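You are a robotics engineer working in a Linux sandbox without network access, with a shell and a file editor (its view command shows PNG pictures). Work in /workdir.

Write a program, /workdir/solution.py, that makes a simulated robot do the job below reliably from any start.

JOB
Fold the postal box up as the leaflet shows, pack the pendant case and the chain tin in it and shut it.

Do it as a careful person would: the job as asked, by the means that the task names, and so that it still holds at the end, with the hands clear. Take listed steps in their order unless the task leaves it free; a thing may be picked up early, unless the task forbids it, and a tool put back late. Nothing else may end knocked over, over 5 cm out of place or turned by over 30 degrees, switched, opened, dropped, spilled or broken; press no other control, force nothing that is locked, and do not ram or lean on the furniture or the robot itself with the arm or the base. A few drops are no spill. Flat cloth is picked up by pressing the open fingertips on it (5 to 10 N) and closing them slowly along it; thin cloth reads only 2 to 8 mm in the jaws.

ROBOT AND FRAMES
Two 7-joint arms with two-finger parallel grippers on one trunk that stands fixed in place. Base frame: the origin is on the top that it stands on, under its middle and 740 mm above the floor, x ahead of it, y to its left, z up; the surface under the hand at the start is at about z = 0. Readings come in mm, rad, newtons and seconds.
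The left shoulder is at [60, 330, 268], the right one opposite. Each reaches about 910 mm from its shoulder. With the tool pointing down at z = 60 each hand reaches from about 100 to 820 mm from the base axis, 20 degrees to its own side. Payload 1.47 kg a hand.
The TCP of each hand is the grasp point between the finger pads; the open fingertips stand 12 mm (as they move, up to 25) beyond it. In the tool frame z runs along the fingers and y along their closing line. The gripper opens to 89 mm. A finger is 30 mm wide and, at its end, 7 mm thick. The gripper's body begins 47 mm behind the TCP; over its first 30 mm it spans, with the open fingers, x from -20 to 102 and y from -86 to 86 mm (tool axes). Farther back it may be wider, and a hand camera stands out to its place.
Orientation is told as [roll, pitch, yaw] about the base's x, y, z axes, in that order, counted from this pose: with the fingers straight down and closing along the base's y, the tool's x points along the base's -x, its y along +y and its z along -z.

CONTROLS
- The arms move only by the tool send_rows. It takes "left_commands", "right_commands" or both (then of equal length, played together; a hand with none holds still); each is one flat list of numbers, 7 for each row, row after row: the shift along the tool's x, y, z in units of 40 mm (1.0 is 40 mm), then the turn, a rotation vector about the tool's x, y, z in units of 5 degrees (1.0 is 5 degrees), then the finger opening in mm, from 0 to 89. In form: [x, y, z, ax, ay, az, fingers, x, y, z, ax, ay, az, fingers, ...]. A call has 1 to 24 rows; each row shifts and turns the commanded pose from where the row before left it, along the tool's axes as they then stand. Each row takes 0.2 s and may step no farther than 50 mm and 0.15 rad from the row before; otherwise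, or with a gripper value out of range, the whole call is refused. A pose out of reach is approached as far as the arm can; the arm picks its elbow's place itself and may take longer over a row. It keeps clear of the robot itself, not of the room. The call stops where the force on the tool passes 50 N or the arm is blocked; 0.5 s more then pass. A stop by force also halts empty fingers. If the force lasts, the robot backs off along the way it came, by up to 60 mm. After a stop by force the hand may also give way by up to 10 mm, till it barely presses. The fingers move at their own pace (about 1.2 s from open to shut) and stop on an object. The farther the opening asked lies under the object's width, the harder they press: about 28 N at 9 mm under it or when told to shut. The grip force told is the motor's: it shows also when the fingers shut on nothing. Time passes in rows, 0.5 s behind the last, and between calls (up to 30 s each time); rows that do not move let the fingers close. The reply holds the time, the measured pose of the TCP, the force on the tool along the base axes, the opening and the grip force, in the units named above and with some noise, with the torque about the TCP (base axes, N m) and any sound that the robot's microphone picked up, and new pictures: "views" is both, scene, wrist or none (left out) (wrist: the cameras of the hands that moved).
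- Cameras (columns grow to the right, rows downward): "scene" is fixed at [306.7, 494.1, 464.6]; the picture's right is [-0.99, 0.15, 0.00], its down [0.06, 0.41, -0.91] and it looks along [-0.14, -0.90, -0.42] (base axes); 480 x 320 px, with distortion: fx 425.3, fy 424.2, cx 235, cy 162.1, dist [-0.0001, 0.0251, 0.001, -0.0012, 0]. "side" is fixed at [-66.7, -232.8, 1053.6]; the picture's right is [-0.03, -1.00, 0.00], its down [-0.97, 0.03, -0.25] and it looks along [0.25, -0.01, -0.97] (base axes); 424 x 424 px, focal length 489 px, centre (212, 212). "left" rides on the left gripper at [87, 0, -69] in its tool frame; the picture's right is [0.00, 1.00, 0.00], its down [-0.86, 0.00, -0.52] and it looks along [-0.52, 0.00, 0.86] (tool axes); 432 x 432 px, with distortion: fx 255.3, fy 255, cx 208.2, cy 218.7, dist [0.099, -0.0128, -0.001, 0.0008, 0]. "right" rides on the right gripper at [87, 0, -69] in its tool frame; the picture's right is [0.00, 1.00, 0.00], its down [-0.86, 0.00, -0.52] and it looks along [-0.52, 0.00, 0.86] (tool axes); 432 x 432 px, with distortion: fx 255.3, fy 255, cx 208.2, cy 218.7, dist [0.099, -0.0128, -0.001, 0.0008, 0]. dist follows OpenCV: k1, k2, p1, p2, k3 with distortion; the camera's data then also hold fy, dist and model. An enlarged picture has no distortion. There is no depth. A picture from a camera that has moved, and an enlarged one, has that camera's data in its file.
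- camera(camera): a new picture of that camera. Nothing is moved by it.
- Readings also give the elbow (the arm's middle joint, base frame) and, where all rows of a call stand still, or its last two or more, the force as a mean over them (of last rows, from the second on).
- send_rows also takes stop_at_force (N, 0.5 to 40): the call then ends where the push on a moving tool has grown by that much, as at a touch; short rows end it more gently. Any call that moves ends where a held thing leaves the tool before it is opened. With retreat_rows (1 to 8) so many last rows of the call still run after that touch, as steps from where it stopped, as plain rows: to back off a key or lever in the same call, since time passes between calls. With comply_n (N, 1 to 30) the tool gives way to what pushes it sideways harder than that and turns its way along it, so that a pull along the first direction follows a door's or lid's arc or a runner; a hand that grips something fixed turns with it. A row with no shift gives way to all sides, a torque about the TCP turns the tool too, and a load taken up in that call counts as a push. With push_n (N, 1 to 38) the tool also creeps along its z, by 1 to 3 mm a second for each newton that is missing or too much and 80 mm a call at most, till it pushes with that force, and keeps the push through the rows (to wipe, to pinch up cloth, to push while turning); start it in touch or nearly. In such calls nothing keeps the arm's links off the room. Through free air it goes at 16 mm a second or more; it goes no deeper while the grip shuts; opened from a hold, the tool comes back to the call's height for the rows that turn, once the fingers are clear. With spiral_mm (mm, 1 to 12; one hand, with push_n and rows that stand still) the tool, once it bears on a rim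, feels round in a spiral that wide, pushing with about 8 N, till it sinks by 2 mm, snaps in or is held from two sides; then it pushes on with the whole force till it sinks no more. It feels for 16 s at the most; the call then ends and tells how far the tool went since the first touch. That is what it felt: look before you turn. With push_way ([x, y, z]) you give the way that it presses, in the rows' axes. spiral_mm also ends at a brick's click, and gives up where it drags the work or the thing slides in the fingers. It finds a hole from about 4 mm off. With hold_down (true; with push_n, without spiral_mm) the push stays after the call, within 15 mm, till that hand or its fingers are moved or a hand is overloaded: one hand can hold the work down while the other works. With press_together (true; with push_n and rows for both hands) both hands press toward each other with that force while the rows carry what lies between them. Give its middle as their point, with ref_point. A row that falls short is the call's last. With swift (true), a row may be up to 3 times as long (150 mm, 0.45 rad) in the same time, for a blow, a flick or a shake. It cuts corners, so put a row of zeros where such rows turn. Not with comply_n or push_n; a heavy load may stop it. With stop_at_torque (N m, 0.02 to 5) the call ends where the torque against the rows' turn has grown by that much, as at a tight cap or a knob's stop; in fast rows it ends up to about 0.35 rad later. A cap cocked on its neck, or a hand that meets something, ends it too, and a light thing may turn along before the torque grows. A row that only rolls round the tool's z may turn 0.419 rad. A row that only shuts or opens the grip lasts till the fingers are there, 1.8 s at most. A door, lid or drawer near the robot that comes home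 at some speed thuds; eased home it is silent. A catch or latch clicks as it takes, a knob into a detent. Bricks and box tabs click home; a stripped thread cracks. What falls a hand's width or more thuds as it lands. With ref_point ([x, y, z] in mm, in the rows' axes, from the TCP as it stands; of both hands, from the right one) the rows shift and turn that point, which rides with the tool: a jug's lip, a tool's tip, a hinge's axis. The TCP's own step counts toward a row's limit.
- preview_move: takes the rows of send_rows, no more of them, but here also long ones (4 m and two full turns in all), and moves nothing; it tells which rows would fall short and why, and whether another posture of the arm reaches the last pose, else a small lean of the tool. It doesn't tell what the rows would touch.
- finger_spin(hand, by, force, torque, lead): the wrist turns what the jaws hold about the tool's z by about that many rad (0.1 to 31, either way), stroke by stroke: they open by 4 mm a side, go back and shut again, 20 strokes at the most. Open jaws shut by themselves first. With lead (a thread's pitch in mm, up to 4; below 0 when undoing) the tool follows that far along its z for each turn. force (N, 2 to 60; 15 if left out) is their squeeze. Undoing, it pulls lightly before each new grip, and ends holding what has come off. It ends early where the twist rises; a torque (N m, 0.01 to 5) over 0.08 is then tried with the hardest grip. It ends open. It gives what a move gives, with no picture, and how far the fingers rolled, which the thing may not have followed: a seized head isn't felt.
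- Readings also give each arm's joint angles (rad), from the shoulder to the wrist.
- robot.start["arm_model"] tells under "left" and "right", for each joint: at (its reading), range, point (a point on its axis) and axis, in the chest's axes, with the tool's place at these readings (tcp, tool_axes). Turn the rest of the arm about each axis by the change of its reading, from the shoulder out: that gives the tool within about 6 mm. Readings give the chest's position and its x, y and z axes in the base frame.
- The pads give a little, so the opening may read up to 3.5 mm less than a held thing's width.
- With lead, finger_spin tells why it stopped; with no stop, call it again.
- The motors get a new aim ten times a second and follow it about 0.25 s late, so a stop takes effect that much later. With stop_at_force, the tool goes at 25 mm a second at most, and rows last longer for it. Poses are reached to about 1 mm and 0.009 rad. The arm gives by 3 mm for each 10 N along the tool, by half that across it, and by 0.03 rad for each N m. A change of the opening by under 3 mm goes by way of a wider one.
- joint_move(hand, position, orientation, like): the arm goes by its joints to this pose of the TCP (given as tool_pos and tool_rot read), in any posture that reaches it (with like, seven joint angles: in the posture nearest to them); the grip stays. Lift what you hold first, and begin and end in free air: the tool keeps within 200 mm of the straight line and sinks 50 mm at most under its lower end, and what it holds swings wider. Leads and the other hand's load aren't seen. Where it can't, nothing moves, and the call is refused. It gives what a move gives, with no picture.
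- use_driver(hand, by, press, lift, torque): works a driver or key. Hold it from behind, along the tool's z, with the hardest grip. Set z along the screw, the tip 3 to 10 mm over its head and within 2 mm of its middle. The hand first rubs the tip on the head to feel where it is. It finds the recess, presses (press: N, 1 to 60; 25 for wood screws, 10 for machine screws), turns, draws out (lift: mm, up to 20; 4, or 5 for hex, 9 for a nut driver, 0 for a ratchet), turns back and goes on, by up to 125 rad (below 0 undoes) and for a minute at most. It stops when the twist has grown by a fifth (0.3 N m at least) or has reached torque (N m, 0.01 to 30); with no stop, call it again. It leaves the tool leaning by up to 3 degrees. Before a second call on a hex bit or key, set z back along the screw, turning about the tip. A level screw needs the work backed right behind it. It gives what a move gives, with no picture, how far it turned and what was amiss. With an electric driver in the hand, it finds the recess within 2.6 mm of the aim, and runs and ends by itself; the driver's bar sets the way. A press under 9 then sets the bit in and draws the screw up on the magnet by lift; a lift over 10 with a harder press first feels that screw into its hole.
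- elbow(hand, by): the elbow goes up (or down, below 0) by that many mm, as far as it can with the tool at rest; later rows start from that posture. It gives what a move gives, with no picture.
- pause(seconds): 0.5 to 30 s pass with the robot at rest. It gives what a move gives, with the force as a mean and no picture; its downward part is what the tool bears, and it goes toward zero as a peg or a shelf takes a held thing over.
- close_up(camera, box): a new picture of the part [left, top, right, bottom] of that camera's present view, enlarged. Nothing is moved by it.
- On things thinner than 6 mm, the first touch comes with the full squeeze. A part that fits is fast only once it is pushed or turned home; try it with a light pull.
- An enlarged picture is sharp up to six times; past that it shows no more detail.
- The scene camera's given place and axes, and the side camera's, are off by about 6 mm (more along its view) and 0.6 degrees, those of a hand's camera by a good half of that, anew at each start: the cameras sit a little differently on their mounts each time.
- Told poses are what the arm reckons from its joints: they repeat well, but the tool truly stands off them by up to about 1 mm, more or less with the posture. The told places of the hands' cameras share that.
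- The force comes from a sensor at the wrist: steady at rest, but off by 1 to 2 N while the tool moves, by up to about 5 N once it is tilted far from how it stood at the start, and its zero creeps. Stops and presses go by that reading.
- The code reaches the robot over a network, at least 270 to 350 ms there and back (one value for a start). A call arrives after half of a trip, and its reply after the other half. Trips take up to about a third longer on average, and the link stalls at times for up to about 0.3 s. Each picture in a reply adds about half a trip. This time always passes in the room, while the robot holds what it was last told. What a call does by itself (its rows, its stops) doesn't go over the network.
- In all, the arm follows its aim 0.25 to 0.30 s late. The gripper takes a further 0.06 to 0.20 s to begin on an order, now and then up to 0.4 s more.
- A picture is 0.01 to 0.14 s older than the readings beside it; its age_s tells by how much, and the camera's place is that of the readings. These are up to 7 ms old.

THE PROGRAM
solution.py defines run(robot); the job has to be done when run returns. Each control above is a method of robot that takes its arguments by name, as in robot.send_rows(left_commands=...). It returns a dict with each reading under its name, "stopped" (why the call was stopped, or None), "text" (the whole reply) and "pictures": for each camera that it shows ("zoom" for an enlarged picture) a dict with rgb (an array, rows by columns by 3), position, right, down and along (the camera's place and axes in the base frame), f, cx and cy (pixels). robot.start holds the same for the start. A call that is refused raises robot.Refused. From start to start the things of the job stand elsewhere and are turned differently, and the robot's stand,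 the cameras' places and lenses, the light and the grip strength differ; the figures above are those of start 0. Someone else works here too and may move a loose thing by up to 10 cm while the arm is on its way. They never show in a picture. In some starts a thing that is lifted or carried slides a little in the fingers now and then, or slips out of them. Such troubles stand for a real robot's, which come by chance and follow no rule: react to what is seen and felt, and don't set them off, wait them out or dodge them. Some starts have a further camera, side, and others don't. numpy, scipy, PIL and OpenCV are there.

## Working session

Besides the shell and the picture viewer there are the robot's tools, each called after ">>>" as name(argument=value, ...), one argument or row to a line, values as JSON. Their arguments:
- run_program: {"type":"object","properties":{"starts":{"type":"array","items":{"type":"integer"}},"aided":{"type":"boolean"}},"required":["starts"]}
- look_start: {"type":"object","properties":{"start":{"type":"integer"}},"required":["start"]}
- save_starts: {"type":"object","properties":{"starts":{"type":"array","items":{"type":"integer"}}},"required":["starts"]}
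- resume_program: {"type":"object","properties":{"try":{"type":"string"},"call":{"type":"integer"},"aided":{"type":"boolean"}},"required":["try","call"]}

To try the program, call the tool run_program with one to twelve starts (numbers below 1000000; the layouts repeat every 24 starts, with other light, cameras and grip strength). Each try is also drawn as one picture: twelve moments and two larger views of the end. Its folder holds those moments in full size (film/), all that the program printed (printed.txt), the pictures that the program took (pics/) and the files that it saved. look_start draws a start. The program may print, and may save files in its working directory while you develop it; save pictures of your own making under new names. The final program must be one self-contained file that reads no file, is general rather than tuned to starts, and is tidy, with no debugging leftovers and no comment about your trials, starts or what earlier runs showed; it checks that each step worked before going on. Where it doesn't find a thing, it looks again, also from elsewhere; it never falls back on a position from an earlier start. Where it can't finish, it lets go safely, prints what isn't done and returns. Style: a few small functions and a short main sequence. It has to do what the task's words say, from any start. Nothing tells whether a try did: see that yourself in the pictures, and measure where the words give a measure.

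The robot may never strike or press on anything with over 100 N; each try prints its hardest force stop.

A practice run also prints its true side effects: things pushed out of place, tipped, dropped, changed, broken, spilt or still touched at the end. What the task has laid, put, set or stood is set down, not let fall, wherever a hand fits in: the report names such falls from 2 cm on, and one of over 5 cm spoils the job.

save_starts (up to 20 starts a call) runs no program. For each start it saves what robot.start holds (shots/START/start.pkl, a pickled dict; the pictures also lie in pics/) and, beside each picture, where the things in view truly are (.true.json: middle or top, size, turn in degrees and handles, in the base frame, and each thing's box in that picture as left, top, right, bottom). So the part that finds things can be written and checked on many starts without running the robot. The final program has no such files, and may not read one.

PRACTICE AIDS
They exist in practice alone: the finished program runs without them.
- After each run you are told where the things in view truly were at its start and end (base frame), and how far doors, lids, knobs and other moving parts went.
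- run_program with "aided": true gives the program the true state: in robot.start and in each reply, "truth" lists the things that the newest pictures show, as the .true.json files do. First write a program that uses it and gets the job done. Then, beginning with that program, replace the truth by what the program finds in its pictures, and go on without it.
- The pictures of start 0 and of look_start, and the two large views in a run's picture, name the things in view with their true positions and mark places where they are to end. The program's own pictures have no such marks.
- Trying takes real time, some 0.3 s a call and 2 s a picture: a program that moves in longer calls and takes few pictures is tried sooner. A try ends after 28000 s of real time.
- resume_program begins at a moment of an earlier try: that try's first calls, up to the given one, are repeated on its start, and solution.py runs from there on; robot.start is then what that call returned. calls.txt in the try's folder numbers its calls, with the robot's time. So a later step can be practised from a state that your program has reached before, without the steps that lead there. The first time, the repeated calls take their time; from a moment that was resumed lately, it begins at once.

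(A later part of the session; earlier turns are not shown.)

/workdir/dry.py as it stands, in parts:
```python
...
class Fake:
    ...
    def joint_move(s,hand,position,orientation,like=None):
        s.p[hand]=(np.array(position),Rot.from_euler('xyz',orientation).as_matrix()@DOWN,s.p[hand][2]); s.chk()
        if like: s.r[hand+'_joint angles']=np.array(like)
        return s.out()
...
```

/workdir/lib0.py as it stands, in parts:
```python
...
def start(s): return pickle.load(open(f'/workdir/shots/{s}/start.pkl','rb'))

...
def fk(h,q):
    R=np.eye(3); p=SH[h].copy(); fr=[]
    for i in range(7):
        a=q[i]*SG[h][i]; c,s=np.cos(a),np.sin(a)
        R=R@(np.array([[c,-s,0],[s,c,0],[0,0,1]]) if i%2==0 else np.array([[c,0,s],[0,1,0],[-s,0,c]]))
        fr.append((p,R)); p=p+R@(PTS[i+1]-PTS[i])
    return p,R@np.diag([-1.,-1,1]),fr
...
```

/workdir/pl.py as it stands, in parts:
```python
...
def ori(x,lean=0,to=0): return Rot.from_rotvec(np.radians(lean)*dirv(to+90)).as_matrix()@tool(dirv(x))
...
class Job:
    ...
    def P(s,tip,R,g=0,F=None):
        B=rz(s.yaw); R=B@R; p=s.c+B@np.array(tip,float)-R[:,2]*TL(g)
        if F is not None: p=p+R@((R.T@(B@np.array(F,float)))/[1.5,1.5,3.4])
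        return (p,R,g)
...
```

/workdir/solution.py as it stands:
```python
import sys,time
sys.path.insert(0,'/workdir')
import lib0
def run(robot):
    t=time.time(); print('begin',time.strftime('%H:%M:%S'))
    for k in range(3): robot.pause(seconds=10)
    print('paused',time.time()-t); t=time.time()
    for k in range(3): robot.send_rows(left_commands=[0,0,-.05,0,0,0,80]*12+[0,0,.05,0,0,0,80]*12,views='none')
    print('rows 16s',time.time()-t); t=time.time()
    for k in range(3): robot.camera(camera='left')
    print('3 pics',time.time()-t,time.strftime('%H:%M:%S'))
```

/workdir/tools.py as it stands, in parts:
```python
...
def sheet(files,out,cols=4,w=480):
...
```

View /workdir/v/s.png

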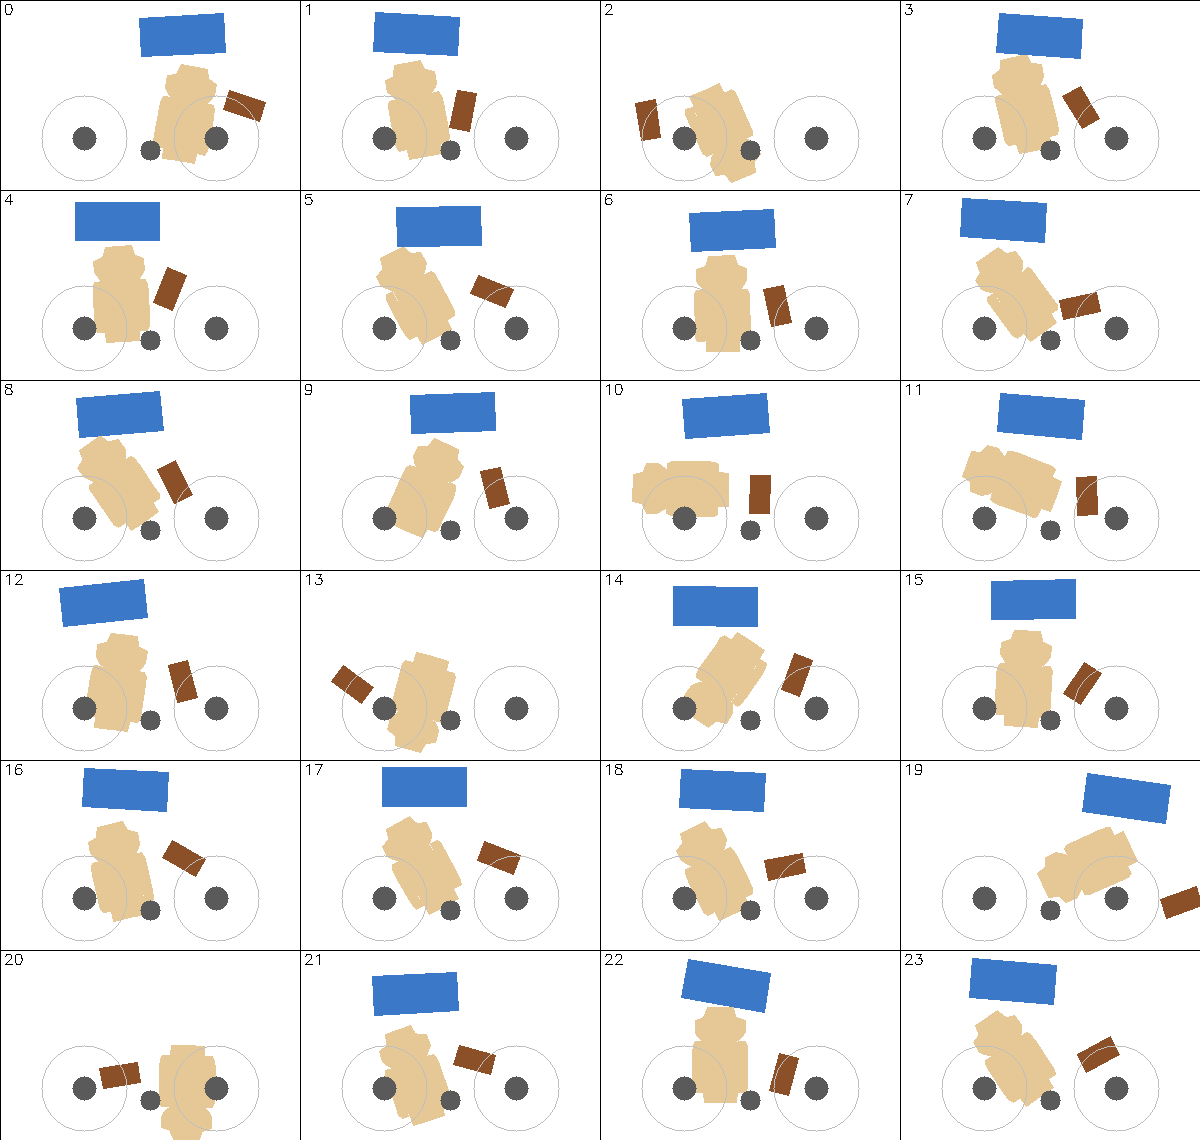

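View /workdir/v/t.png

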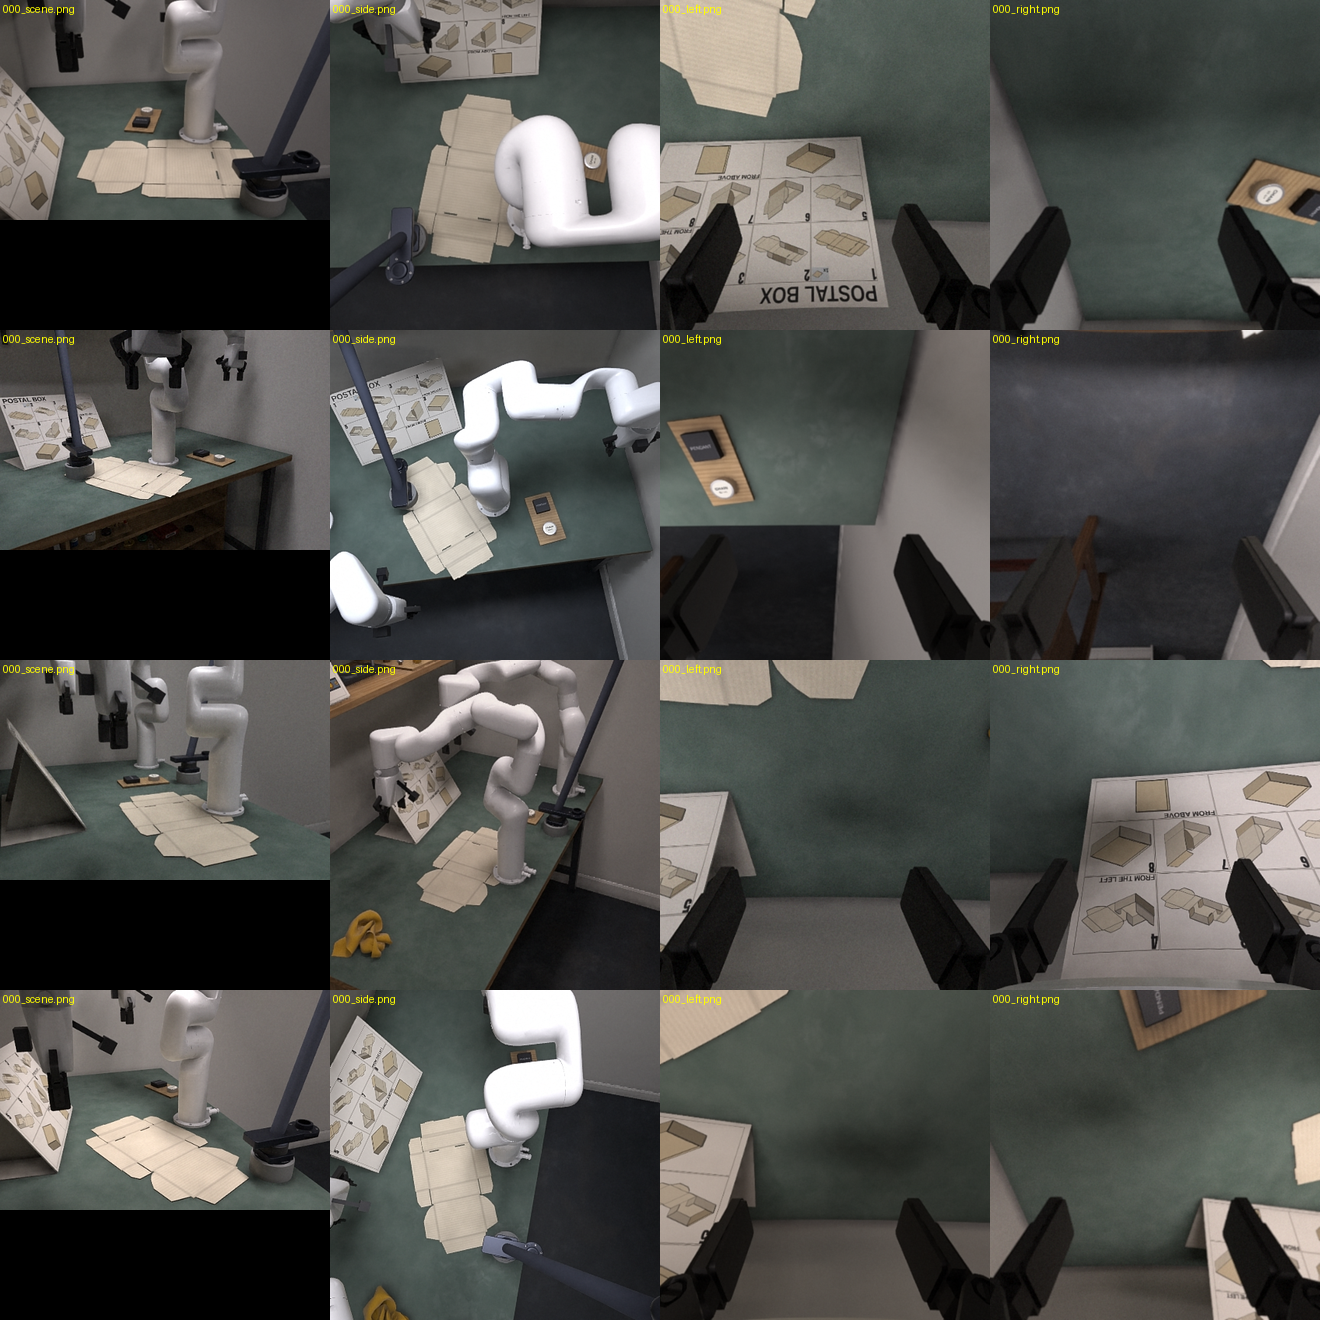

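```bash
cd /workdir; cat ortho.py | head -40; python3 -c "
from tools import *
fs=[]
for s in (7,12,23,21,13,20):
    for c in ('scene','side'): fs.append(f'/workdir/shots/{s}/pics/000_{c}.png')
sheet(fs,'v/t.png',4,380)"
```

```text
from tools import *; from lib0 import *
c=np.array([186,140,0.]); B=rz(-53.8)
S=3
u,v=np.meshgrid(np.arange(-160,160,1/S),np.arange(-200,320,1/S),indexing='ij')
P=np.stack([u,v,np.full_like(u,3)],-1)@B.T+c
best=np.full(u.shape,1e9); out=np.zeros(u.shape+(3,),np.uint8)
for f in sorted(glob.glob('runs/004_start7/pics/*zoom.png')):
    p=load(f); q=project(p,P).astype(np.float32)
    im=cv2.remap(p['rgb'],q[...,0],q[...,1],cv2.INTER_CUBIC)
    sc=np.linalg.norm((P-p['position'])[...,:2]-np.array([0,0]),axis=-1)
    sc[(q.min(-1)<2)|(q.max(-1)>429)]=1e9
    sc[im.max(-1)<30]+=1000
    m=sc<best; out[m]=im[m]; best[m]=sc[m]
im=Image.fromarray(out); d=ImageDraw.Draw(im)
for x in range(-200,320,20):
    d.line([((x+200)*S,0),((x+200)*S,8)],fill=(255,255,0)); d.text(((x+200)*S,10),str(x),fill=(255,255,0))
for x in range(-160,160,20):
    d.line([(0,(x+160)*S),(8,(x+160)*S)],fill=(255,255,0)); d.text((10,(x+160)*S),str(x),fill=(255,255,0))
im.save('v/ortho.png')
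```

View /workdir/v/t.png

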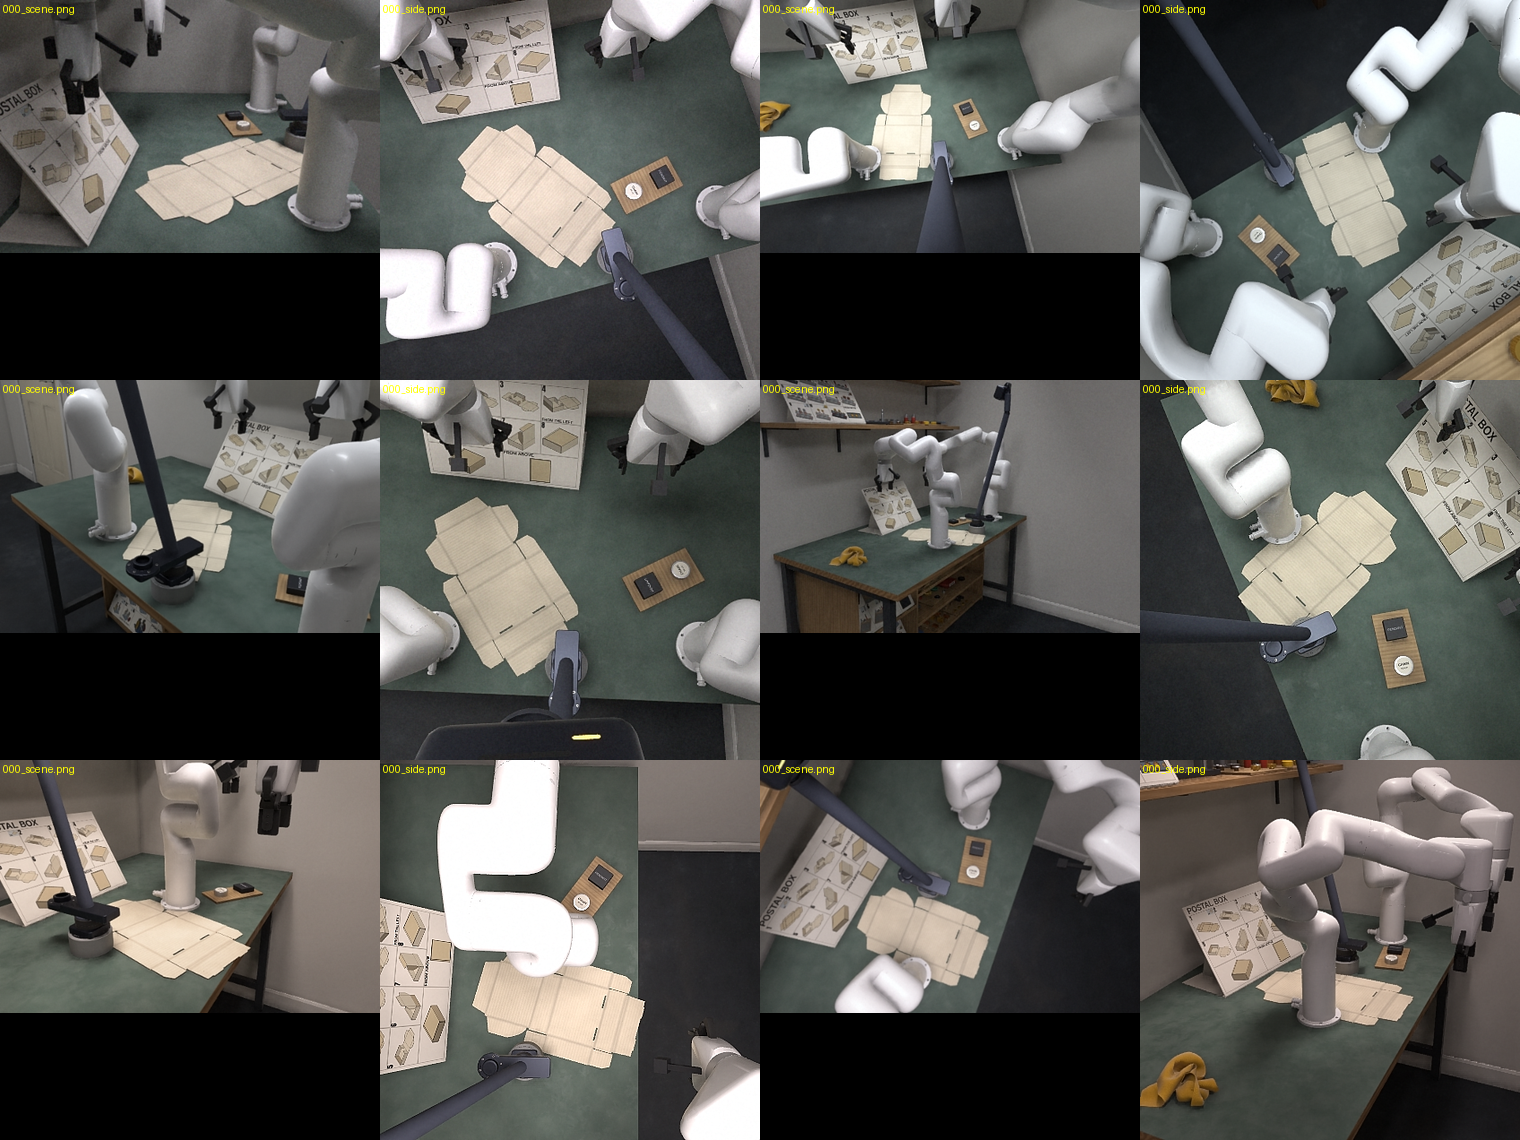

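```bash
mkdir -p /workdir/src && cd /workdir && cat > src/1_arm.py <<'EOF'
"""Folds a postal box, packs the pendant case and the chain tin in it, and shuts it.

The hand cameras map the table and follow the box. Each fold is written once, in the frame of the
box, and is first sketched against the map to choose the hands and a place where both have room.
Lengths are in mm and forces in N; angles are in degrees, except those of the joints.
"""
from collections import namedtuple
from functools import lru_cache, partial
from itertools import product

import cv2
import numpy as np
from scipy import ndimage, sparse
from scipy.sparse.csgraph import dijkstra
from scipy.spatial.transform import Rotation

HANDS = ("left", "right")
OTHER = {"left": "right", "right": "left"}
UP = np.array([0.0, 0.0, 1.0])


class Failure(Exception):
    """The job cannot go on."""


class Upset(Exception):
    """A step met something unforeseen and has to begin anew."""


# ---------------------------------------------------------------- geometry

def sin(angle):
    return np.sin(np.radians(angle))


def cos(angle):
    return np.cos(np.radians(angle))


def heading(angle):
    """Level unit vector at this angle from x."""
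    return np.array([cos(angle), sin(angle), 0.0])


def unit(vectors):
    return vectors / np.maximum(np.linalg.norm(vectors, axis=-1, keepdims=True), 1e-9)


def turn(axis, angle):
    """Rotation matrices about one axis by one or many angles."""
    cross = np.cross(np.eye(3), axis)
    angle = np.asarray(angle, float)[..., None, None]
    return np.eye(3) + sin(angle) * cross + (1 - cos(angle)) * (cross @ cross)


def to_base(place, points):
    """Points of a frame at place (x, y, yaw) in the base frame; either may be many."""
    place = np.asarray(place, float)
    shift = place * [1, 1, 0]
    return points @ np.swapaxes(turn(UP, place[..., 2]), -1, -2) + shift[..., None, :]


def tool(camera, lean=0.0, toward=0.0):
    """Axes of a tool that points down, camera to one heading, its body leaning toward another."""
    upright = np.stack([heading(camera), heading(camera - 90), -UP], axis=1)
    return turn(heading(toward + 90), lean) @ upright


def tip_length(grip):
    """How far the fingertips stand beyond the TCP at this opening."""
    return np.interp(grip, [0, 20, 30, 45, 60, 70, 80, 89], [24.6, 25.4, 25, 23.8, 21, 18.8, 15.8, 12.4])


class Pose(namedtuple("Pose", "tip axes grip load", defaults=(0.0, (0.0, 0.0, 0.0)))):
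    """Where the fingertips are, the tool's axes, the opening, and the force that the tool bears."""

    @property
    def tcp(self):
        return self.tip - self.axes[..., 2] * tip_length(self.grip)

    def moved(self, shift):
        return self._replace(tip=self.tip + shift, load=np.zeros(3))

    def bearing(self, load):
        return self._replace(load=np.asarray(load, float))

    def opened(self, grip):
        shift = self.axes[..., 2] * (tip_length(grip) - tip_length(self.grip))
        return self._replace(tip=self.tip + shift, grip=grip)

    def seen_from(self, place):
        """This pose of a frame at place (one or many) in the base frame."""
        spin = turn(UP, np.asarray(place, float)[..., 2])
        tip = to_base(place, np.asarray(self.tip, float)[None])[..., 0, :]
        return Pose(tip, spin @ self.axes, self.grip, spin @ self.load)


# ---------------------------------------------------------------- kinematics

SHOULDER = {"left": np.array([60.0, 330.0, 268.0]), "right": np.array([60.0, -330.0, 268.0])}
SENSE = {"left": np.array([-1, 1, -1, 1, -1, 1, -1]), "right": np.ones(7)}
LINKS = np.array([[0, 0, 0], [0, 0, 293], [52.5, 0, 0], [-77.5, 0, 342.5], [0, 0, 0], [-76, 0, 97], [0, 0, 150]])
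JOINT_AXES = np.eye(3)[[2, 1, 2, 1, 2, 1, 2]]
JOINT_GIVE = np.array([0.5, 0.9, 1.5, 1.1, 0.8, 1.6, 0.0]) * 1e-6
TOOL_FLIP = np.diag([-1.0, -1.0, 1.0])
TOOL_DOWN = np.diag([-1.0, 1.0, -1.0])

# Balls that cover the arm: link, centre (mirrored in y) and radius.
ARM_BALLS = [(0, 0, 62, -5, 54), (1, 0, 60, 70, 52), (1, 0, 0, 150, 52), (2, 0, 0, -80, 50), (2, 48, 46, -5, 50),
             (3, -40, 52, 50, 45), (3, -72, 22, 105, 45), (3, -77, 0, 160, 43), (4, 0, 0, -125, 43),
             (4, 0, 22, -70, 40), (4, 0, 40, -8, 45), (5, -35, 0, 0, 47), (5, -76, 0, 0, 44), (5, -76, 0, 50, 43)]
ARM_BALLS = np.array(sorted({(k, x, side * y, z, r) for k, x, y, z, r in ARM_BALLS for side in (1, -1)}))
ARM_PARTS = len(ARM_BALLS)
UPPER_ARM = int((ARM_BALLS[:, 0] < 3).sum())


def hand_balls(grip):
    """Balls that cover the gripper and its camera, in the tool frame."""
    half, tip = grip / 2, tip_length(grip)
    pairs = [(0, half + 2, tip - 15, 16), (0, half + 10, tip - 42, 18), (0, max(33, half + 22), -40, 21),
             (11, 27, -70, 28), (-11, 27, -70, 28)]
    singles = [(0, 0, -105, 42), (0, 0, -140, 42), (-38, 0, -100, 23), (58, 0, -102, 18), (91, 0, -80, 26)]
    return np.array([(x, side * y, z, r) for x, y, z, r in pairs for side in (1, -1)] + singles)


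def link_frames(hand, joints):
    """Origin and axes of each link, and last of the tool, for one or many postures."""
    angles = np.degrees(joints) * SENSE[hand]
    origin, axes, frames = np.broadcast_to(SHOULDER[hand], angles.shape[:-1] + (3,)), np.eye(3), []
    for k in range(7):
        axes = axes @ turn(JOINT_AXES[k], angles[..., k])
        frames.append((origin, axes))
        origin = origin + axes @ LINKS[k]
    return frames + [(origin, axes @ TOOL_FLIP)]


def body(hand, joints, grip):
    """Centres and radii of the balls that cover an arm and its hand."""
    groups = [ARM_BALLS[ARM_BALLS[:, 0] == k, 1:] for k in range(7)] + [hand_balls(grip)]
    centres = [origin[..., None, :] + balls[:, :3] @ np.swapaxes(axes, -1, -2)
               for (origin, axes), balls in zip(link_frames(hand, joints), groups)]
    return np.concatenate(centres, axis=-2), np.concatenate(groups)[:, 3]


def gaps_between(one, other):
    """Gap between each ball of one body and each of another."""
    (a, a_size), (b, b_size) = one, other
    square = (a * a).sum(-1)[..., None] + (b * b).sum(-1)[..., None, :] - 2 * a @ np.swapaxes(b, -1, -2)
    return np.sqrt(np.maximum(square, 0)) - a_size[:, None] - b_size


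def solve(hand, pose):
    """Joints that reach a pose (one or many) with the elbow up, and how many rad they have to spare."""
    upper, lower = np.hypot(52.5, 293), np.hypot(77.5, 342.5)
    along = pose.axes[..., 2]
    hub = pose.tcp - 247 * along - SHOULDER[hand]
    forearm = unit(unit(hub * [1, 1, 0]) - 0.5 * UP)
    for _ in range(8):
        offset = unit(forearm - along * (forearm * along).sum(-1, keepdims=True))
        x, y, z = np.moveaxis(hub - 76 * offset, -1, 0)
        stretch = (x * x + y * y + z * z - upper ** 2 - lower ** 2) / (2 * upper * lower)
        bend = np.arccos(np.clip(stretch, -1, 1))
        q1 = np.arctan2(y, x)
        q2 = np.arctan2(np.hypot(x, y), z) - np.arctan2(lower * np.sin(bend), upper + lower * np.cos(bend)) - 0.1773
        q4 = bend + 0.3998
        forearm = np.stack([np.sin(q2 + q4) * np.cos(q1), np.sin(q2 + q4) * np.sin(q1), np.cos(q2 + q4)], -1)
    elbow_axis = np.stack([-np.sin(q1), np.cos(q1), 0 * q1], -1)
    wrist_axis = unit(np.cross(forearm, along))
    q5 = np.arctan2((np.cross(elbow_axis, wrist_axis) * forearm).sum(-1), (elbow_axis * wrist_axis).sum(-1))
    q6 = np.arccos(np.clip((forearm * along).sum(-1), -1, 1))
    q7 = np.arctan2(-(pose.axes[..., 0] * wrist_axis).sum(-1), (pose.axes[..., 0] * offset).sum(-1))
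    spare = np.min([2.4 - abs(q1), 3.1 - q4, bend - 0.45, 1.7 - abs(q5), q6 - 0.33, 2.85 - abs(q7)], axis=0)
    return np.stack([q1, q2, 0 * q1, q4, q5, q6, q7], -1) * SENSE[hand], spare


def compliance(hand, joints):
    """How many mm the fingertips give for each N."""
    *frames, (tcp, axes) = link_frames(hand, joints)
    tip = tcp + 25 * axes[:, 2]
    arms = np.array([np.cross(frame @ axis, tip - origin) for (origin, frame), axis in zip(frames, JOINT_AXES)])
    return 0.12 * np.eye(3) + 0.16 * np.outer(axes[:, 2], axes[:, 2]) + arms.T * JOINT_GIVE @ arms
EOF
cat > build.py <<'EOF'
"""concatenates src/[0-9]*.py into OUT (default final.py); dev tail optional"""
import glob,sys
def text(): return '\n\n'.join(open(f).read().rstrip('\n')+'\n' for f in sorted(glob.glob('/workdir/src/[0-9]*.py')))
if __name__=='__main__':
    open('/workdir/prog.py','w').write(text())
    if len(sys.argv)>1:
        t=text()
        if sys.argv[1]!='final': t+='\n\n'+open('/workdir/'+sys.argv[1]).read()
        open('/workdir/solution.py','w').write(t)
EOF
python3 build.py; python3 - <<'EOF'
import prog as P, lib0, numpy as np, time
rng=np.random.default_rng(0); errs=[]
for i in range(3000):
    h=P.HANDS[i%2]
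    pose=P.Pose(np.array([rng.uniform(100,550),rng.uniform(-500,500),rng.uniform(0,300)]),P.tool(rng.uniform(-180,180),rng.uniform(0,40),rng.uniform(-180,180)),0.)
    q,s=P.solve(h,pose)
    if s>0:
        p,R,_=lib0.fk(h,q); p2,R2=P.link_frames(h,q)[-1]
        errs.append((np.linalg.norm(p-pose.tcp),np.abs(R-pose.axes).max(),np.linalg.norm(p-p2),np.abs(R-R2).max()))
print(len(errs),np.percentile(errs,[50,99,100],axis=0).round(4).tolist())
import pl
print(np.abs(pl.ori(30,20,70)-P.tool(30,20,70)).max())
pl_=np.c_[rng.uniform(100,500,5000),rng.uniform(-400,400,5000),rng.uniform(0,360,5000)]
t=time.time(); po=P.Pose(np.array([100,0,0.]),P.tool(0)).seen_from(pl_); q,s=P.solve('left',po); print(time.time()-t); b=P.body('left',q,0); print(time.time()-t,b[0].shape)
for r in range(180,800,20): print(r,round(float(P.solve('right',P.Pose(np.array([60.+r,-330,0]),P.tool(0)))[1]),2),end='; ')
EOF
```

```text
1909 [[0.0105, 0.0, 0.0, 0.0], [117.0137, 1.0476, 0.0, 0.0], [151.9915, 1.9137, 0.0, 0.0]]
1.1102230246251565e-16
0.009166955947875977
0.02212667465209961 (5000, 36, 3)
180 -0.16; 200 -0.09; 220 -0.02; 240 0.03; 260 0.03; 280 0.03; 300 0.03; 320 0.04; 340 0.06; 360 0.08; 380 0.1; 400 0.12; 420 0.14; 440 0.17; 460 0.2; 480 0.23; 500 0.26; 520 0.29; 540 0.33; 560 0.37; 580 0.41; 600 0.45; 620 0.5; 640 0.55; 660 0.45; 680 0.3; 700 0.11; 720 -0.21; 740 -0.45; 760 -0.45; 780 -0.45; 
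```

```bash
cd /workdir && python3 - <<'EOF'
s=open('src/1_arm.py').read()
s=s.replace("""    forearm = unit(unit(hub * [1, 1, 0]) - 0.5 * UP)
    for _ in range(8):
        offset = unit(forearm - along * (forearm * along).sum(-1, keepdims=True))
        x, y, z = np.moveaxis(hub - 76 * offset, -1, 0)
""","""    forearm = unit(hub * [1, 1, 0])
    for _ in range(10):
        offset = unit(forearm - along * (forearm * along).sum(-1, keepdims=True))
        x, y, z = np.moveaxis(hub - 76 * offset, -1, 0)
""")
s=s.replace("""    spare = np.min([2.4 - abs(q1), 3.1 - q4, bend - 0.45, 1.7 - abs(q5), q6 - 0.33, 2.85 - abs(q7)], axis=0)
""","""    settled = np.where(abs((offset * wrist_axis).sum(-1)) < 0.02, 1, -1)
    spare = np.min([2.4 - abs(q1), 3.1 - q4, bend - 0.4, 1.7 - abs(q5), q6 - 0.27, 2.85 - abs(q7), settled], axis=0)
""")
open('src/1_arm.py','w').write(s)
EOF
python3 build.py; python3 - <<'EOF'
import prog as P, lib0, numpy as np, time
rng=np.random.default_rng(0); errs=[]; bad=[]
for i in range(4000):
    h=P.HANDS[i%2]
    pose=P.Pose(np.array([rng.uniform(100,550),rng.uniform(-500,500),rng.uniform(0,300)]),P.tool(rng.uniform(-180,180),rng.uniform(0,40),rng.uniform(-180,180)),0.)
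    q,s=P.solve(h,pose)
    if s>0:
        p,R,_=lib0.fk(h,q)
        errs.append((np.linalg.norm(p-pose.tcp),np.abs(R-pose.axes).max()))
        if errs[-1][0]>3: bad.append((q.round(2),errs[-1][0]))
print(len(errs),np.percentile(errs,[50,99,100],axis=0).round(4).tolist(),len(bad)); np.set_printoptions(precision=2)
for b in bad[:6]: print(b)
EOF
```

```text
2528 [[0.0105, 0.0], [0.6244, 0.0034], [151.9934, 1.8878]] 1
(array([-0.  , -1.11, -0.  ,  2.74, -0.02,  1.41,  0.33]), np.float64(151.99336927313448))
```

```bash
cd /workdir && sed -i 's/    settled = np.where(abs((offset \* wrist_axis).sum(-1)) < 0.02, 1, -1)/    settled = np.where((offset * np.cross(along, wrist_axis)).sum(-1) > 0.9998, 1, -1)/' src/1_arm.py && cat > t_survey.py <<'EOF'
import pickle
def run(robot):
    log=[robot.start]; st=robot.start
    order=sorted(HANDS,key=lambda h:st[h+'_tool_pos'][1]*(1 if h=='left' else -1))
    for cam in (0,90,-90):
        for h in order:
            s=1 if h=='left' else -1
            pose=Pose(np.array([310,230*s,318.]),tool(cam*s),89)
            q,sp=solve(h,pose)
            r=robot.joint_move(hand=h,position=pose.tcp.tolist(),orientation=Rotation.from_matrix(pose.axes@TOOL_DOWN).as_euler('xyz').tolist(),like=q.tolist())
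            if r['stopped']: print(r['stopped'])
        for h in order: log.append(robot.camera(camera=h))
    for c in ('scene','side'):
        if c in st['pictures']: log.append(robot.camera(camera=c))
    pickle.dump(log,open('survey.pkl','wb'))
EOF
python3 build.py t_survey.py; python3 - <<'EOF'
import prog as P, lib0, numpy as np
# check joint-linear first moves for arm-arm gaps and height near leaflet
for s in range(24):
    st=lib0.start(s); q={h:np.array(st[h+'_joint angles']) for h in P.HANDS}
    order=sorted(P.HANDS,key=lambda h:st[h+'_tool_pos'][1]*(1 if h=='left' else -1)); out=[]
    for cam in (0,90,-90):
        for h in order:
            sg=1 if h=='left' else -1
            q1,sp=P.solve(h,P.Pose(np.array([310,230*sg,318.]),P.tool(cam*sg),89))
            path=np.linspace(q[h],q1,30); b=P.body(h,path,89)
            g=P.gaps_between(b,P.body(P.OTHER[h],q[P.OTHER[h]],89)).min()
            top=(b[0][...,2]+b[1])[b[0][...,0]+b[1]>415]
            if cam==0: out.append((round(g),round(top.max()) if len(top) else 0,round((b[0][...,2]-b[1])[:,P.ARM_PARTS:].min()),np.abs(q1-q[h]).max().round(1).item()))
            elif s==0: print(h,cam,g.round(),sp.round(2))
            q[h]=q1
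    print(s,order[0],out)
EOF
```

```text
left 90 285.0 0.74
right 90 317.0 0.74
left -90 283.0 0.74
right -90 226.0 0.74
0 left [(249, 649, 317, 2.7), (285, 441, 222, 1.9)]
1 right [(299, 634, 233, 2.8), (285, 636, 317, 2.1)]
2 right [(315, 656, 317, 2.8), (285, 459, 317, 1.9)]
3 right [(171, 458, 317, 2.8), (254, 619, 284, 3.0)]
4 right [(174, 619, 252, 2.9), (285, 613, 302, 2.8)]
5 right [(165, 592, 221, 2.8), (223, 454, 317, 2.8)]
6 right [(222, 592, 279, 2.9), (285, 467, 317, 3.0)]
7 right [(253, 610, 255, 3.0), (285, 654, 230, 2.9)]
8 right [(230, 448, 309, 2.8), (281, 632, 311, 3.0)]
9 left [(170, 602, 254, 3.0), (253, 611, 272, 2.8)]
10 right [(264, 633, 277, 2.8), (285, 599, 237, 2.2)]
11 right [(202, 603, 245, 3.0), (266, 580, 256, 3.1)]
12 right [(206, 630, 317, 2.8), (285, 462, 317, 2.7)]
13 right [(221, 637, 296, 2.6), (285, 460, 317, 1.9)]
14 left [(224, 636, 295, 2.8), (285, 599, 236, 2.4)]
15 left [(191, 599, 231, 3.0), (277, 608, 283, 2.8)]
16 right [(165, 603, 247, 2.8), (225, 447, 311, 2.8)]
17 left [(108, 627, 317, 2.8), (255, 625, 296, 2.8)]
18 right [(214, 613, 271, 3.0), (275, 609, 301, 3.2)]
19 left [(281, 622, 230, 2.8), (285, 450, 290, 1.6)]
20 left [(304, 596, 237, 3.0), (285, 611, 240, 3.0)]
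21 right [(267, 599, 231, 2.9), (285, 617, 254, 3.1)]
22 right [(186, 625, 316, 2.8), (285, 593, 284, 2.8)]
23 right [(186, 450, 311, 2.8), (249, 602, 275, 3.1)]
```

```bash
cd /workdir && sed -i 's/for cam in (0,90,-90):/for cam in (-90,0,90):/' t_survey.py && python3 build.py t_survey.py
```

```text
(no output)
```

>>> run_program(
  starts=[0,1,2,3,4,5,6,7,8,9,10,11],
  aided=true,
)

```text
start 0: the program ran to its end; ended at 23 s after 14 calls; force stops 0; side effects: none; picture: runs/033_start0/film.png
truly, at the start (base frame, mm): postal box middle [124.0, -169.0, 2.0], turned -100.0 degrees; pendant case middle [238.0, -424.0, 19.0], turned -18.0 degrees; postal box inside top [126.0, -169.0, 3.0], turned -100.0 degrees; chain tin middle [209.0, -514.0, 18.0], turned -18.0 degrees; postal box leaflet middle [576.0, -161.0, 133.0], turned -87.0 degrees; postal box left lid wing middle [331.0, -103.0, 2.0], turned to 0.0 degrees (shut 90.0, open 0.0); postal box left back ear middle [239.0, -76.0, 2.0], turned to 0.0 degrees (shut 90.0, open 0.0); postal box lid flap middle [396.0, -218.0, 2.0], turned to 0.0 degrees (shut 90.0, open 0.0); postal box lid middle [310.0, -202.0, 2.0], turned to 0.0 degrees (shut 90.0, open 0.0); order board middle [223.0, -469.0, 5.0], turned -18.0 degrees; postal box back wall middle [220.0, -186.0, 2.0], turned to -0.0 degrees (shut 90.0, open 0.0); postal box left side middle [144.0, -58.0, 2.0], turned to -0.0 degrees (shut 90.0, open 0.0); postal box right lid wing middle [296.0, -302.0, 2.0], turned to 0.0 degrees (shut 90.0, open 0.0)
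truly, at the end (base frame, mm): postal box middle [124.0, -169.0, 2.0], turned -100.0 degrees; pendant case middle [238.0, -424.0, 19.0], turned -18.0 degrees; postal box inside top [126.0, -169.0, 3.0], turned -100.0 degrees; chain tin middle [209.0, -514.0, 18.0], turned -18.0 degrees; postal box lid middle [310.0, -202.0, 2.0], turned to 0.0 degrees (shut 90.0, open 0.0); postal box right lid wing middle [296.0, -302.0, 2.0], turned to 0.0 degrees (shut 90.0, open 0.0); postal box lid flap middle [396.0, -218.0, 2.0], turned to 0.0 degrees (shut 90.0, open 0.0); postal box back wall middle [220.0, -186.0, 2.0], turned to -0.0 degrees (shut 90.0, open 0.0); postal box left lid wing middle [331.0, -103.0, 2.0], turned to 0.0 degrees (shut 90.0, open 0.0); postal box right back ear middle [200.0, -296.0, 2.0], turned to 0.0 degrees (shut 90.0, open 0.0); polishing cloth middle [336.0, 396.0, 17.0], its own corners [[271.0, 456.0, 12.0], [248.0, 383.0, 10.0], [399.0, 377.0, 1.0], [387.0, 493.0, 1.0]], 25% lying open; postal box leaflet middle [576.0, -161.0, 133.0], turned -87.0 degrees; postal box left back ear middle [239.0, -76.0, 2.0], turned to 0.0 degrees (shut 90.0, open 0.0); postal box right side middle [104.0, -279.0, 2.0], turned to -0.0 degrees (shut 90.0, open 0.0); postal box left side middle [144.0, -58.0, 2.0], turned to -0.0 degrees (shut 90.0, open 0.0); order board middle [223.0, -469.0, 5.0], turned -18.0 degrees
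truly, parts that move: postal box left lid wing turns from 90 (shut) to 0 (open) degrees: 0 at the start, 0 to 0 on the way, 0 at the end; postal box left back ear turns from 90 (shut) to 0 (open) degrees: 0 at the start, 0 to 0 on the way, 0 at the end; postal box lid flap turns from 90 (shut) to 0 (open) degrees: 0 at the start, 0 to 0 on the way, 0 at the end; postal box lid turns from 90 (shut) to 0 (open) degrees: 0 at the start, 0 to 0 on the way, 0 at the end; postal box back wall turns from 90 (shut) to 0 (open) degrees: -0 at the start, -0 to -0 on the way, -0 at the end; postal box left side turns from 90 (shut) to 0 (open) degrees: -0 at the start, -0 to -0 on the way, -0 at the end; postal box right lid wing turns from 90 (shut) to 0 (open) degrees: 0 at the start, 0 to 0 on the way, 0 at the end; postal box right back ear turns from 90 (shut) to 0 (open) degrees: 0 at the start, 0 to 0 on the way, 0 at the end

start 1: the program ran to its end; ended at 23 s after 14 calls; force stops 0; side effects: none; picture: runs/033_start1/film.png
truly, at the start (base frame, mm): postal box middle [145.0, 158.0, 2.0], turned -79.0 degrees; pendant case middle [245.0, -72.0, 19.0], turned -101.0 degrees; postal box inside top [147.0, 159.0, 3.0], turned -79.0 degrees; chain tin middle [153.0, -55.0, 18.0], turned -101.0 degrees; postal box leaflet middle [581.0, 172.0, 133.0], turned -93.0 degrees; postal box right lid wing middle [353.0, 96.0, 2.0], turned to 0.0 degrees (shut 90.0, open 0.0); postal box lid flap middle [417.0, 211.0, 2.0], turned to 0.0 degrees (shut 90.0, open 0.0); postal box left lid wing middle [315.0, 294.0, 2.0], turned to 0.0 degrees (shut 90.0, open 0.0); postal box lid middle [331.0, 194.0, 2.0], turned to 0.0 degrees (shut 90.0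, open 0.0); postal box right back ear middle [261.0, 67.0, 2.0], turned to 0.0 degrees (shut 90.0, open 0.0); postal box left back ear middle [219.0, 287.0, 2.0], turned to 0.0 degrees (shut 90.0, open 0.0); postal box back wall middle [241.0, 177.0, 2.0], turned to -0.0 degrees (shut 90.0, open 0.0); order board middle [199.0, -64.0, 5.0], turned -101.0 degrees
truly, at the end (base frame, mm): postal box middle [145.0, 158.0, 2.0], turned -79.0 degrees; pendant case middle [245.0, -72.0, 19.0], turned -101.0 degrees; postal box inside top [147.0, 159.0, 3.0], turned -79.0 degrees; chain tin middle [153.0, -55.0, 18.0], turned -101.0 degrees; postal box lid middle [331.0, 194.0, 2.0], turned to 0.0 degrees (shut 90.0, open 0.0); postal box left lid wing middle [315.0, 294.0, 2.0], turned to 0.0 degrees (shut 90.0, open 0.0); postal box back wall middle [241.0, 177.0, 2.0], turned to -0.0 degrees (shut 90.0, open 0.0); postal box left back ear middle [219.0, 287.0, 2.0], turned to 0.0 degrees (shut 90.0, open 0.0); postal box lid flap middle [417.0, 211.0, 2.0], turned to 0.0 degrees (shut 90.0, open 0.0); postal box right lid wing middle [353.0, 96.0, 2.0], turned to 0.0 degrees (shut 90.0, open 0.0); postal box leaflet middle [581.0, 172.0, 133.0], turned -93.0 degrees; postal box right back ear middle [261.0, 67.0, 2.0], turned to 0.0 degrees (shut 90.0, open 0.0); postal box left side middle [124.0, 269.0, 2.0], turned to -0.0 degrees (shut 90.0, open 0.0); order board middle [199.0, -64.0, 5.0], turned -101.0 degrees; postal box right side middle [166.0, 48.0, 2.0], turned to -0.0 degrees (shut 90.0, open 0.0); postal box front wall middle [50.0, 140.0, 2.0], turned to -0.0 degrees (shut 90.0, open 0.0)
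truly, parts that move: postal box right lid wing turns from 90 (shut) to 0 (open) degrees: 0 at the start, 0 to 0 on the way, 0 at the end; postal box lid flap turns from 90 (shut) to 0 (open) degrees: 0 at the start, 0 to 0 on the way, 0 at the end; postal box left lid wing turns from 90 (shut) to 0 (open) degrees: 0 at the start, 0 to 0 on the way, 0 at the end; postal box lid turns from 90 (shut) to 0 (open) degrees: 0 at the start, 0 to 0 on the way, 0 at the end; postal box right back ear turns from 90 (shut) to 0 (open) degrees: 0 at the start, 0 to 0 on the way, 0 at the end; postal box left back ear turns from 90 (shut) to 0 (open) degrees: 0 at the start, 0 to 0 on the way, 0 at the end; postal box back wall turns from 90 (shut) to 0 (open) degrees: -0 at the start, -0 to -0 on the way, -0 at the end; postal box left side turns from 90 (shut) to 0 (open) degrees: -0 at the start, -0 to -0 on the way, -0 at the end

start 2: the program ran to its end; ended at 22 s after 14 calls; force stops 0; side effects: none; picture: runs/033_start2/film.png
truly, at the start (base frame, mm): postal box middle [138.0, 157.0, 2.0], turned 114.0 degrees; pendant case middle [105.0, 505.0, 19.0], turned 99.0 degrees; postal box inside top [136.0, 156.0, 3.0], turned 114.0 degrees; chain tin middle [197.0, 519.0, 18.0], turned 99.0 degrees; postal box left front ear middle [273.0, 95.0, 2.0], turned to -0.0 degrees (shut 90.0, open 0.0); order board middle [151.0, 512.0, 5.0], turned 99.0 degrees; postal box inner wall middle [279.0, 220.0, 2.0], turned to -0.0 degrees (shut 90.0, open 0.0); postal box left side middle [184.0, 54.0, 2.0], turned to -0.0 degrees (shut 90.0, open 0.0); postal box wall top middle [253.0, 209.0, 2.0], turned to -0.0 degrees (shut 90.0, open 0.0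); postal box front wall middle [227.0, 197.0, 2.0], turned to -0.0 degrees (shut 90.0, open 0.0)
truly, at the end (base frame, mm): postal box middle [138.0, 157.0, 2.0], turned 114.0 degrees; pendant case middle [105.0, 505.0, 19.0], turned 99.0 degrees; postal box inside top [136.0, 156.0, 3.0], turned 114.0 degrees; chain tin middle [197.0, 519.0, 18.0], turned 99.0 degrees; postal box inner wall middle [279.0, 220.0, 2.0], turned to -0.0 degrees (shut 90.0, open 0.0); postal box wall top middle [253.0, 209.0, 2.0], turned to -0.0 degrees (shut 90.0, open 0.0); postal box front wall middle [227.0, 197.0, 2.0], turned to -0.0 degrees (shut 90.0, open 0.0); postal box left front ear middle [273.0, 95.0, 2.0], turned to -0.0 degrees (shut 90.0, open 0.0); postal box right front ear middle [181.0, 299.0, 2.0], turned to -0.0 degrees (shut 90.0, open 0.0); postal box left side middle [184.0, 54.0, 2.0], turned to -0.0 degrees (shut 90.0, open 0.0); postal box right side middle [92.0, 259.0, 2.0], turned to -0.0 degrees (shut 90.0, open 0.0); postal box back wall middle [49.0, 117.0, 2.0], turned to -0.0 degrees (shut 90.0, open 0.0); postal box left back ear middle [96.0, 15.0, 2.0], turned to 0.0 degrees (shut 90.0, open 0.0)
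truly, parts that move: postal box left front ear turns from 90 (shut) to 0 (open) degrees: -0 at the start, -0 to -0 on the way, -0 at the end; postal box inner wall turns from 90 (shut) to 0 (open) degrees: -0 at the start, -0 to -0 on the way, -0 at the end; postal box left side turns from 90 (shut) to 0 (open) degrees: -0 at the start, -0 to -0 on the way, -0 at the end; postal box wall top turns from 90 (shut) to 0 (open) degrees: -0 at the start, -0 to -0 on the way, -0 at the end; postal box front wall turns from 90 (shut) to 0 (open) degrees: -0 at the start, -0 to -0 on the way, -0 at the end; postal box right front ear turns from 90 (shut) to 0 (open) degrees: -0 at the start, -0 to -0 on the way, -0 at the end; postal box right side turns from 90 (shut) to 0 (open) degrees: -0 at the start, -0 to -0 on the way, -0 at the end; postal box back wall turns from 90 (shut) to 0 (open) degrees: -0 at the start, -0 to -0 on the way, -0 at the end

start 3: the program ran to its end; ended at 20 s after 14 calls; force stops 0; side effects: none; picture: runs/033_start3/film.png
truly, at the start (base frame, mm): postal box middle [176.0, 117.0, 2.0], turned -77.0 degrees; pendant case middle [174.0, -179.0, 19.0], turned 121.0 degrees; postal box inside top [178.0, 117.0, 3.0], turned -77.0 degrees; chain tin middle [255.0, -130.0, 18.0], turned 121.0 degrees; postal box leaflet middle [573.0, 54.0, 133.0], turned -94.0 degrees; postal box lid flap middle [446.0, 178.0, 2.0], turned to 0.0 degrees (shut 90.0, open 0.0); postal box lid middle [361.0, 158.0, 2.0], turned to 0.0 degrees (shut 90.0, open 0.0); postal box left lid wing middle [342.0, 258.0, 2.0], turned to 0.0 degrees (shut 90.0, open 0.0); postal box right lid wing middle [386.0, 60.0, 2.0], turned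 to 0.0 degrees (shut 90.0, open 0.0); postal box back wall middle [271.0, 138.0, 2.0], turned to -0.0 degrees (shut 90.0, open 0.0); order board middle [215.0, -154.0, 5.0], turned 121.0 degrees; postal box left back ear middle [246.0, 247.0, 2.0], turned to 0.0 degrees (shut 90.0, open 0.0); postal box right back ear middle [295.0, 29.0, 2.0], turned to 0.0 degrees (shut 90.0, open 0.0); postal box right side middle [201.0, 8.0, 2.0], turned to -0.0 degrees (shut 90.0, open 0.0); postal box left side middle [151.0, 226.0, 2.0], turned to -0.0 degrees (shut 90.0, open 0.0); postal box right front ear middle [105.0, -14.0, 2.0], turned to -0.0 degrees (shut 90.0, open 0.0)
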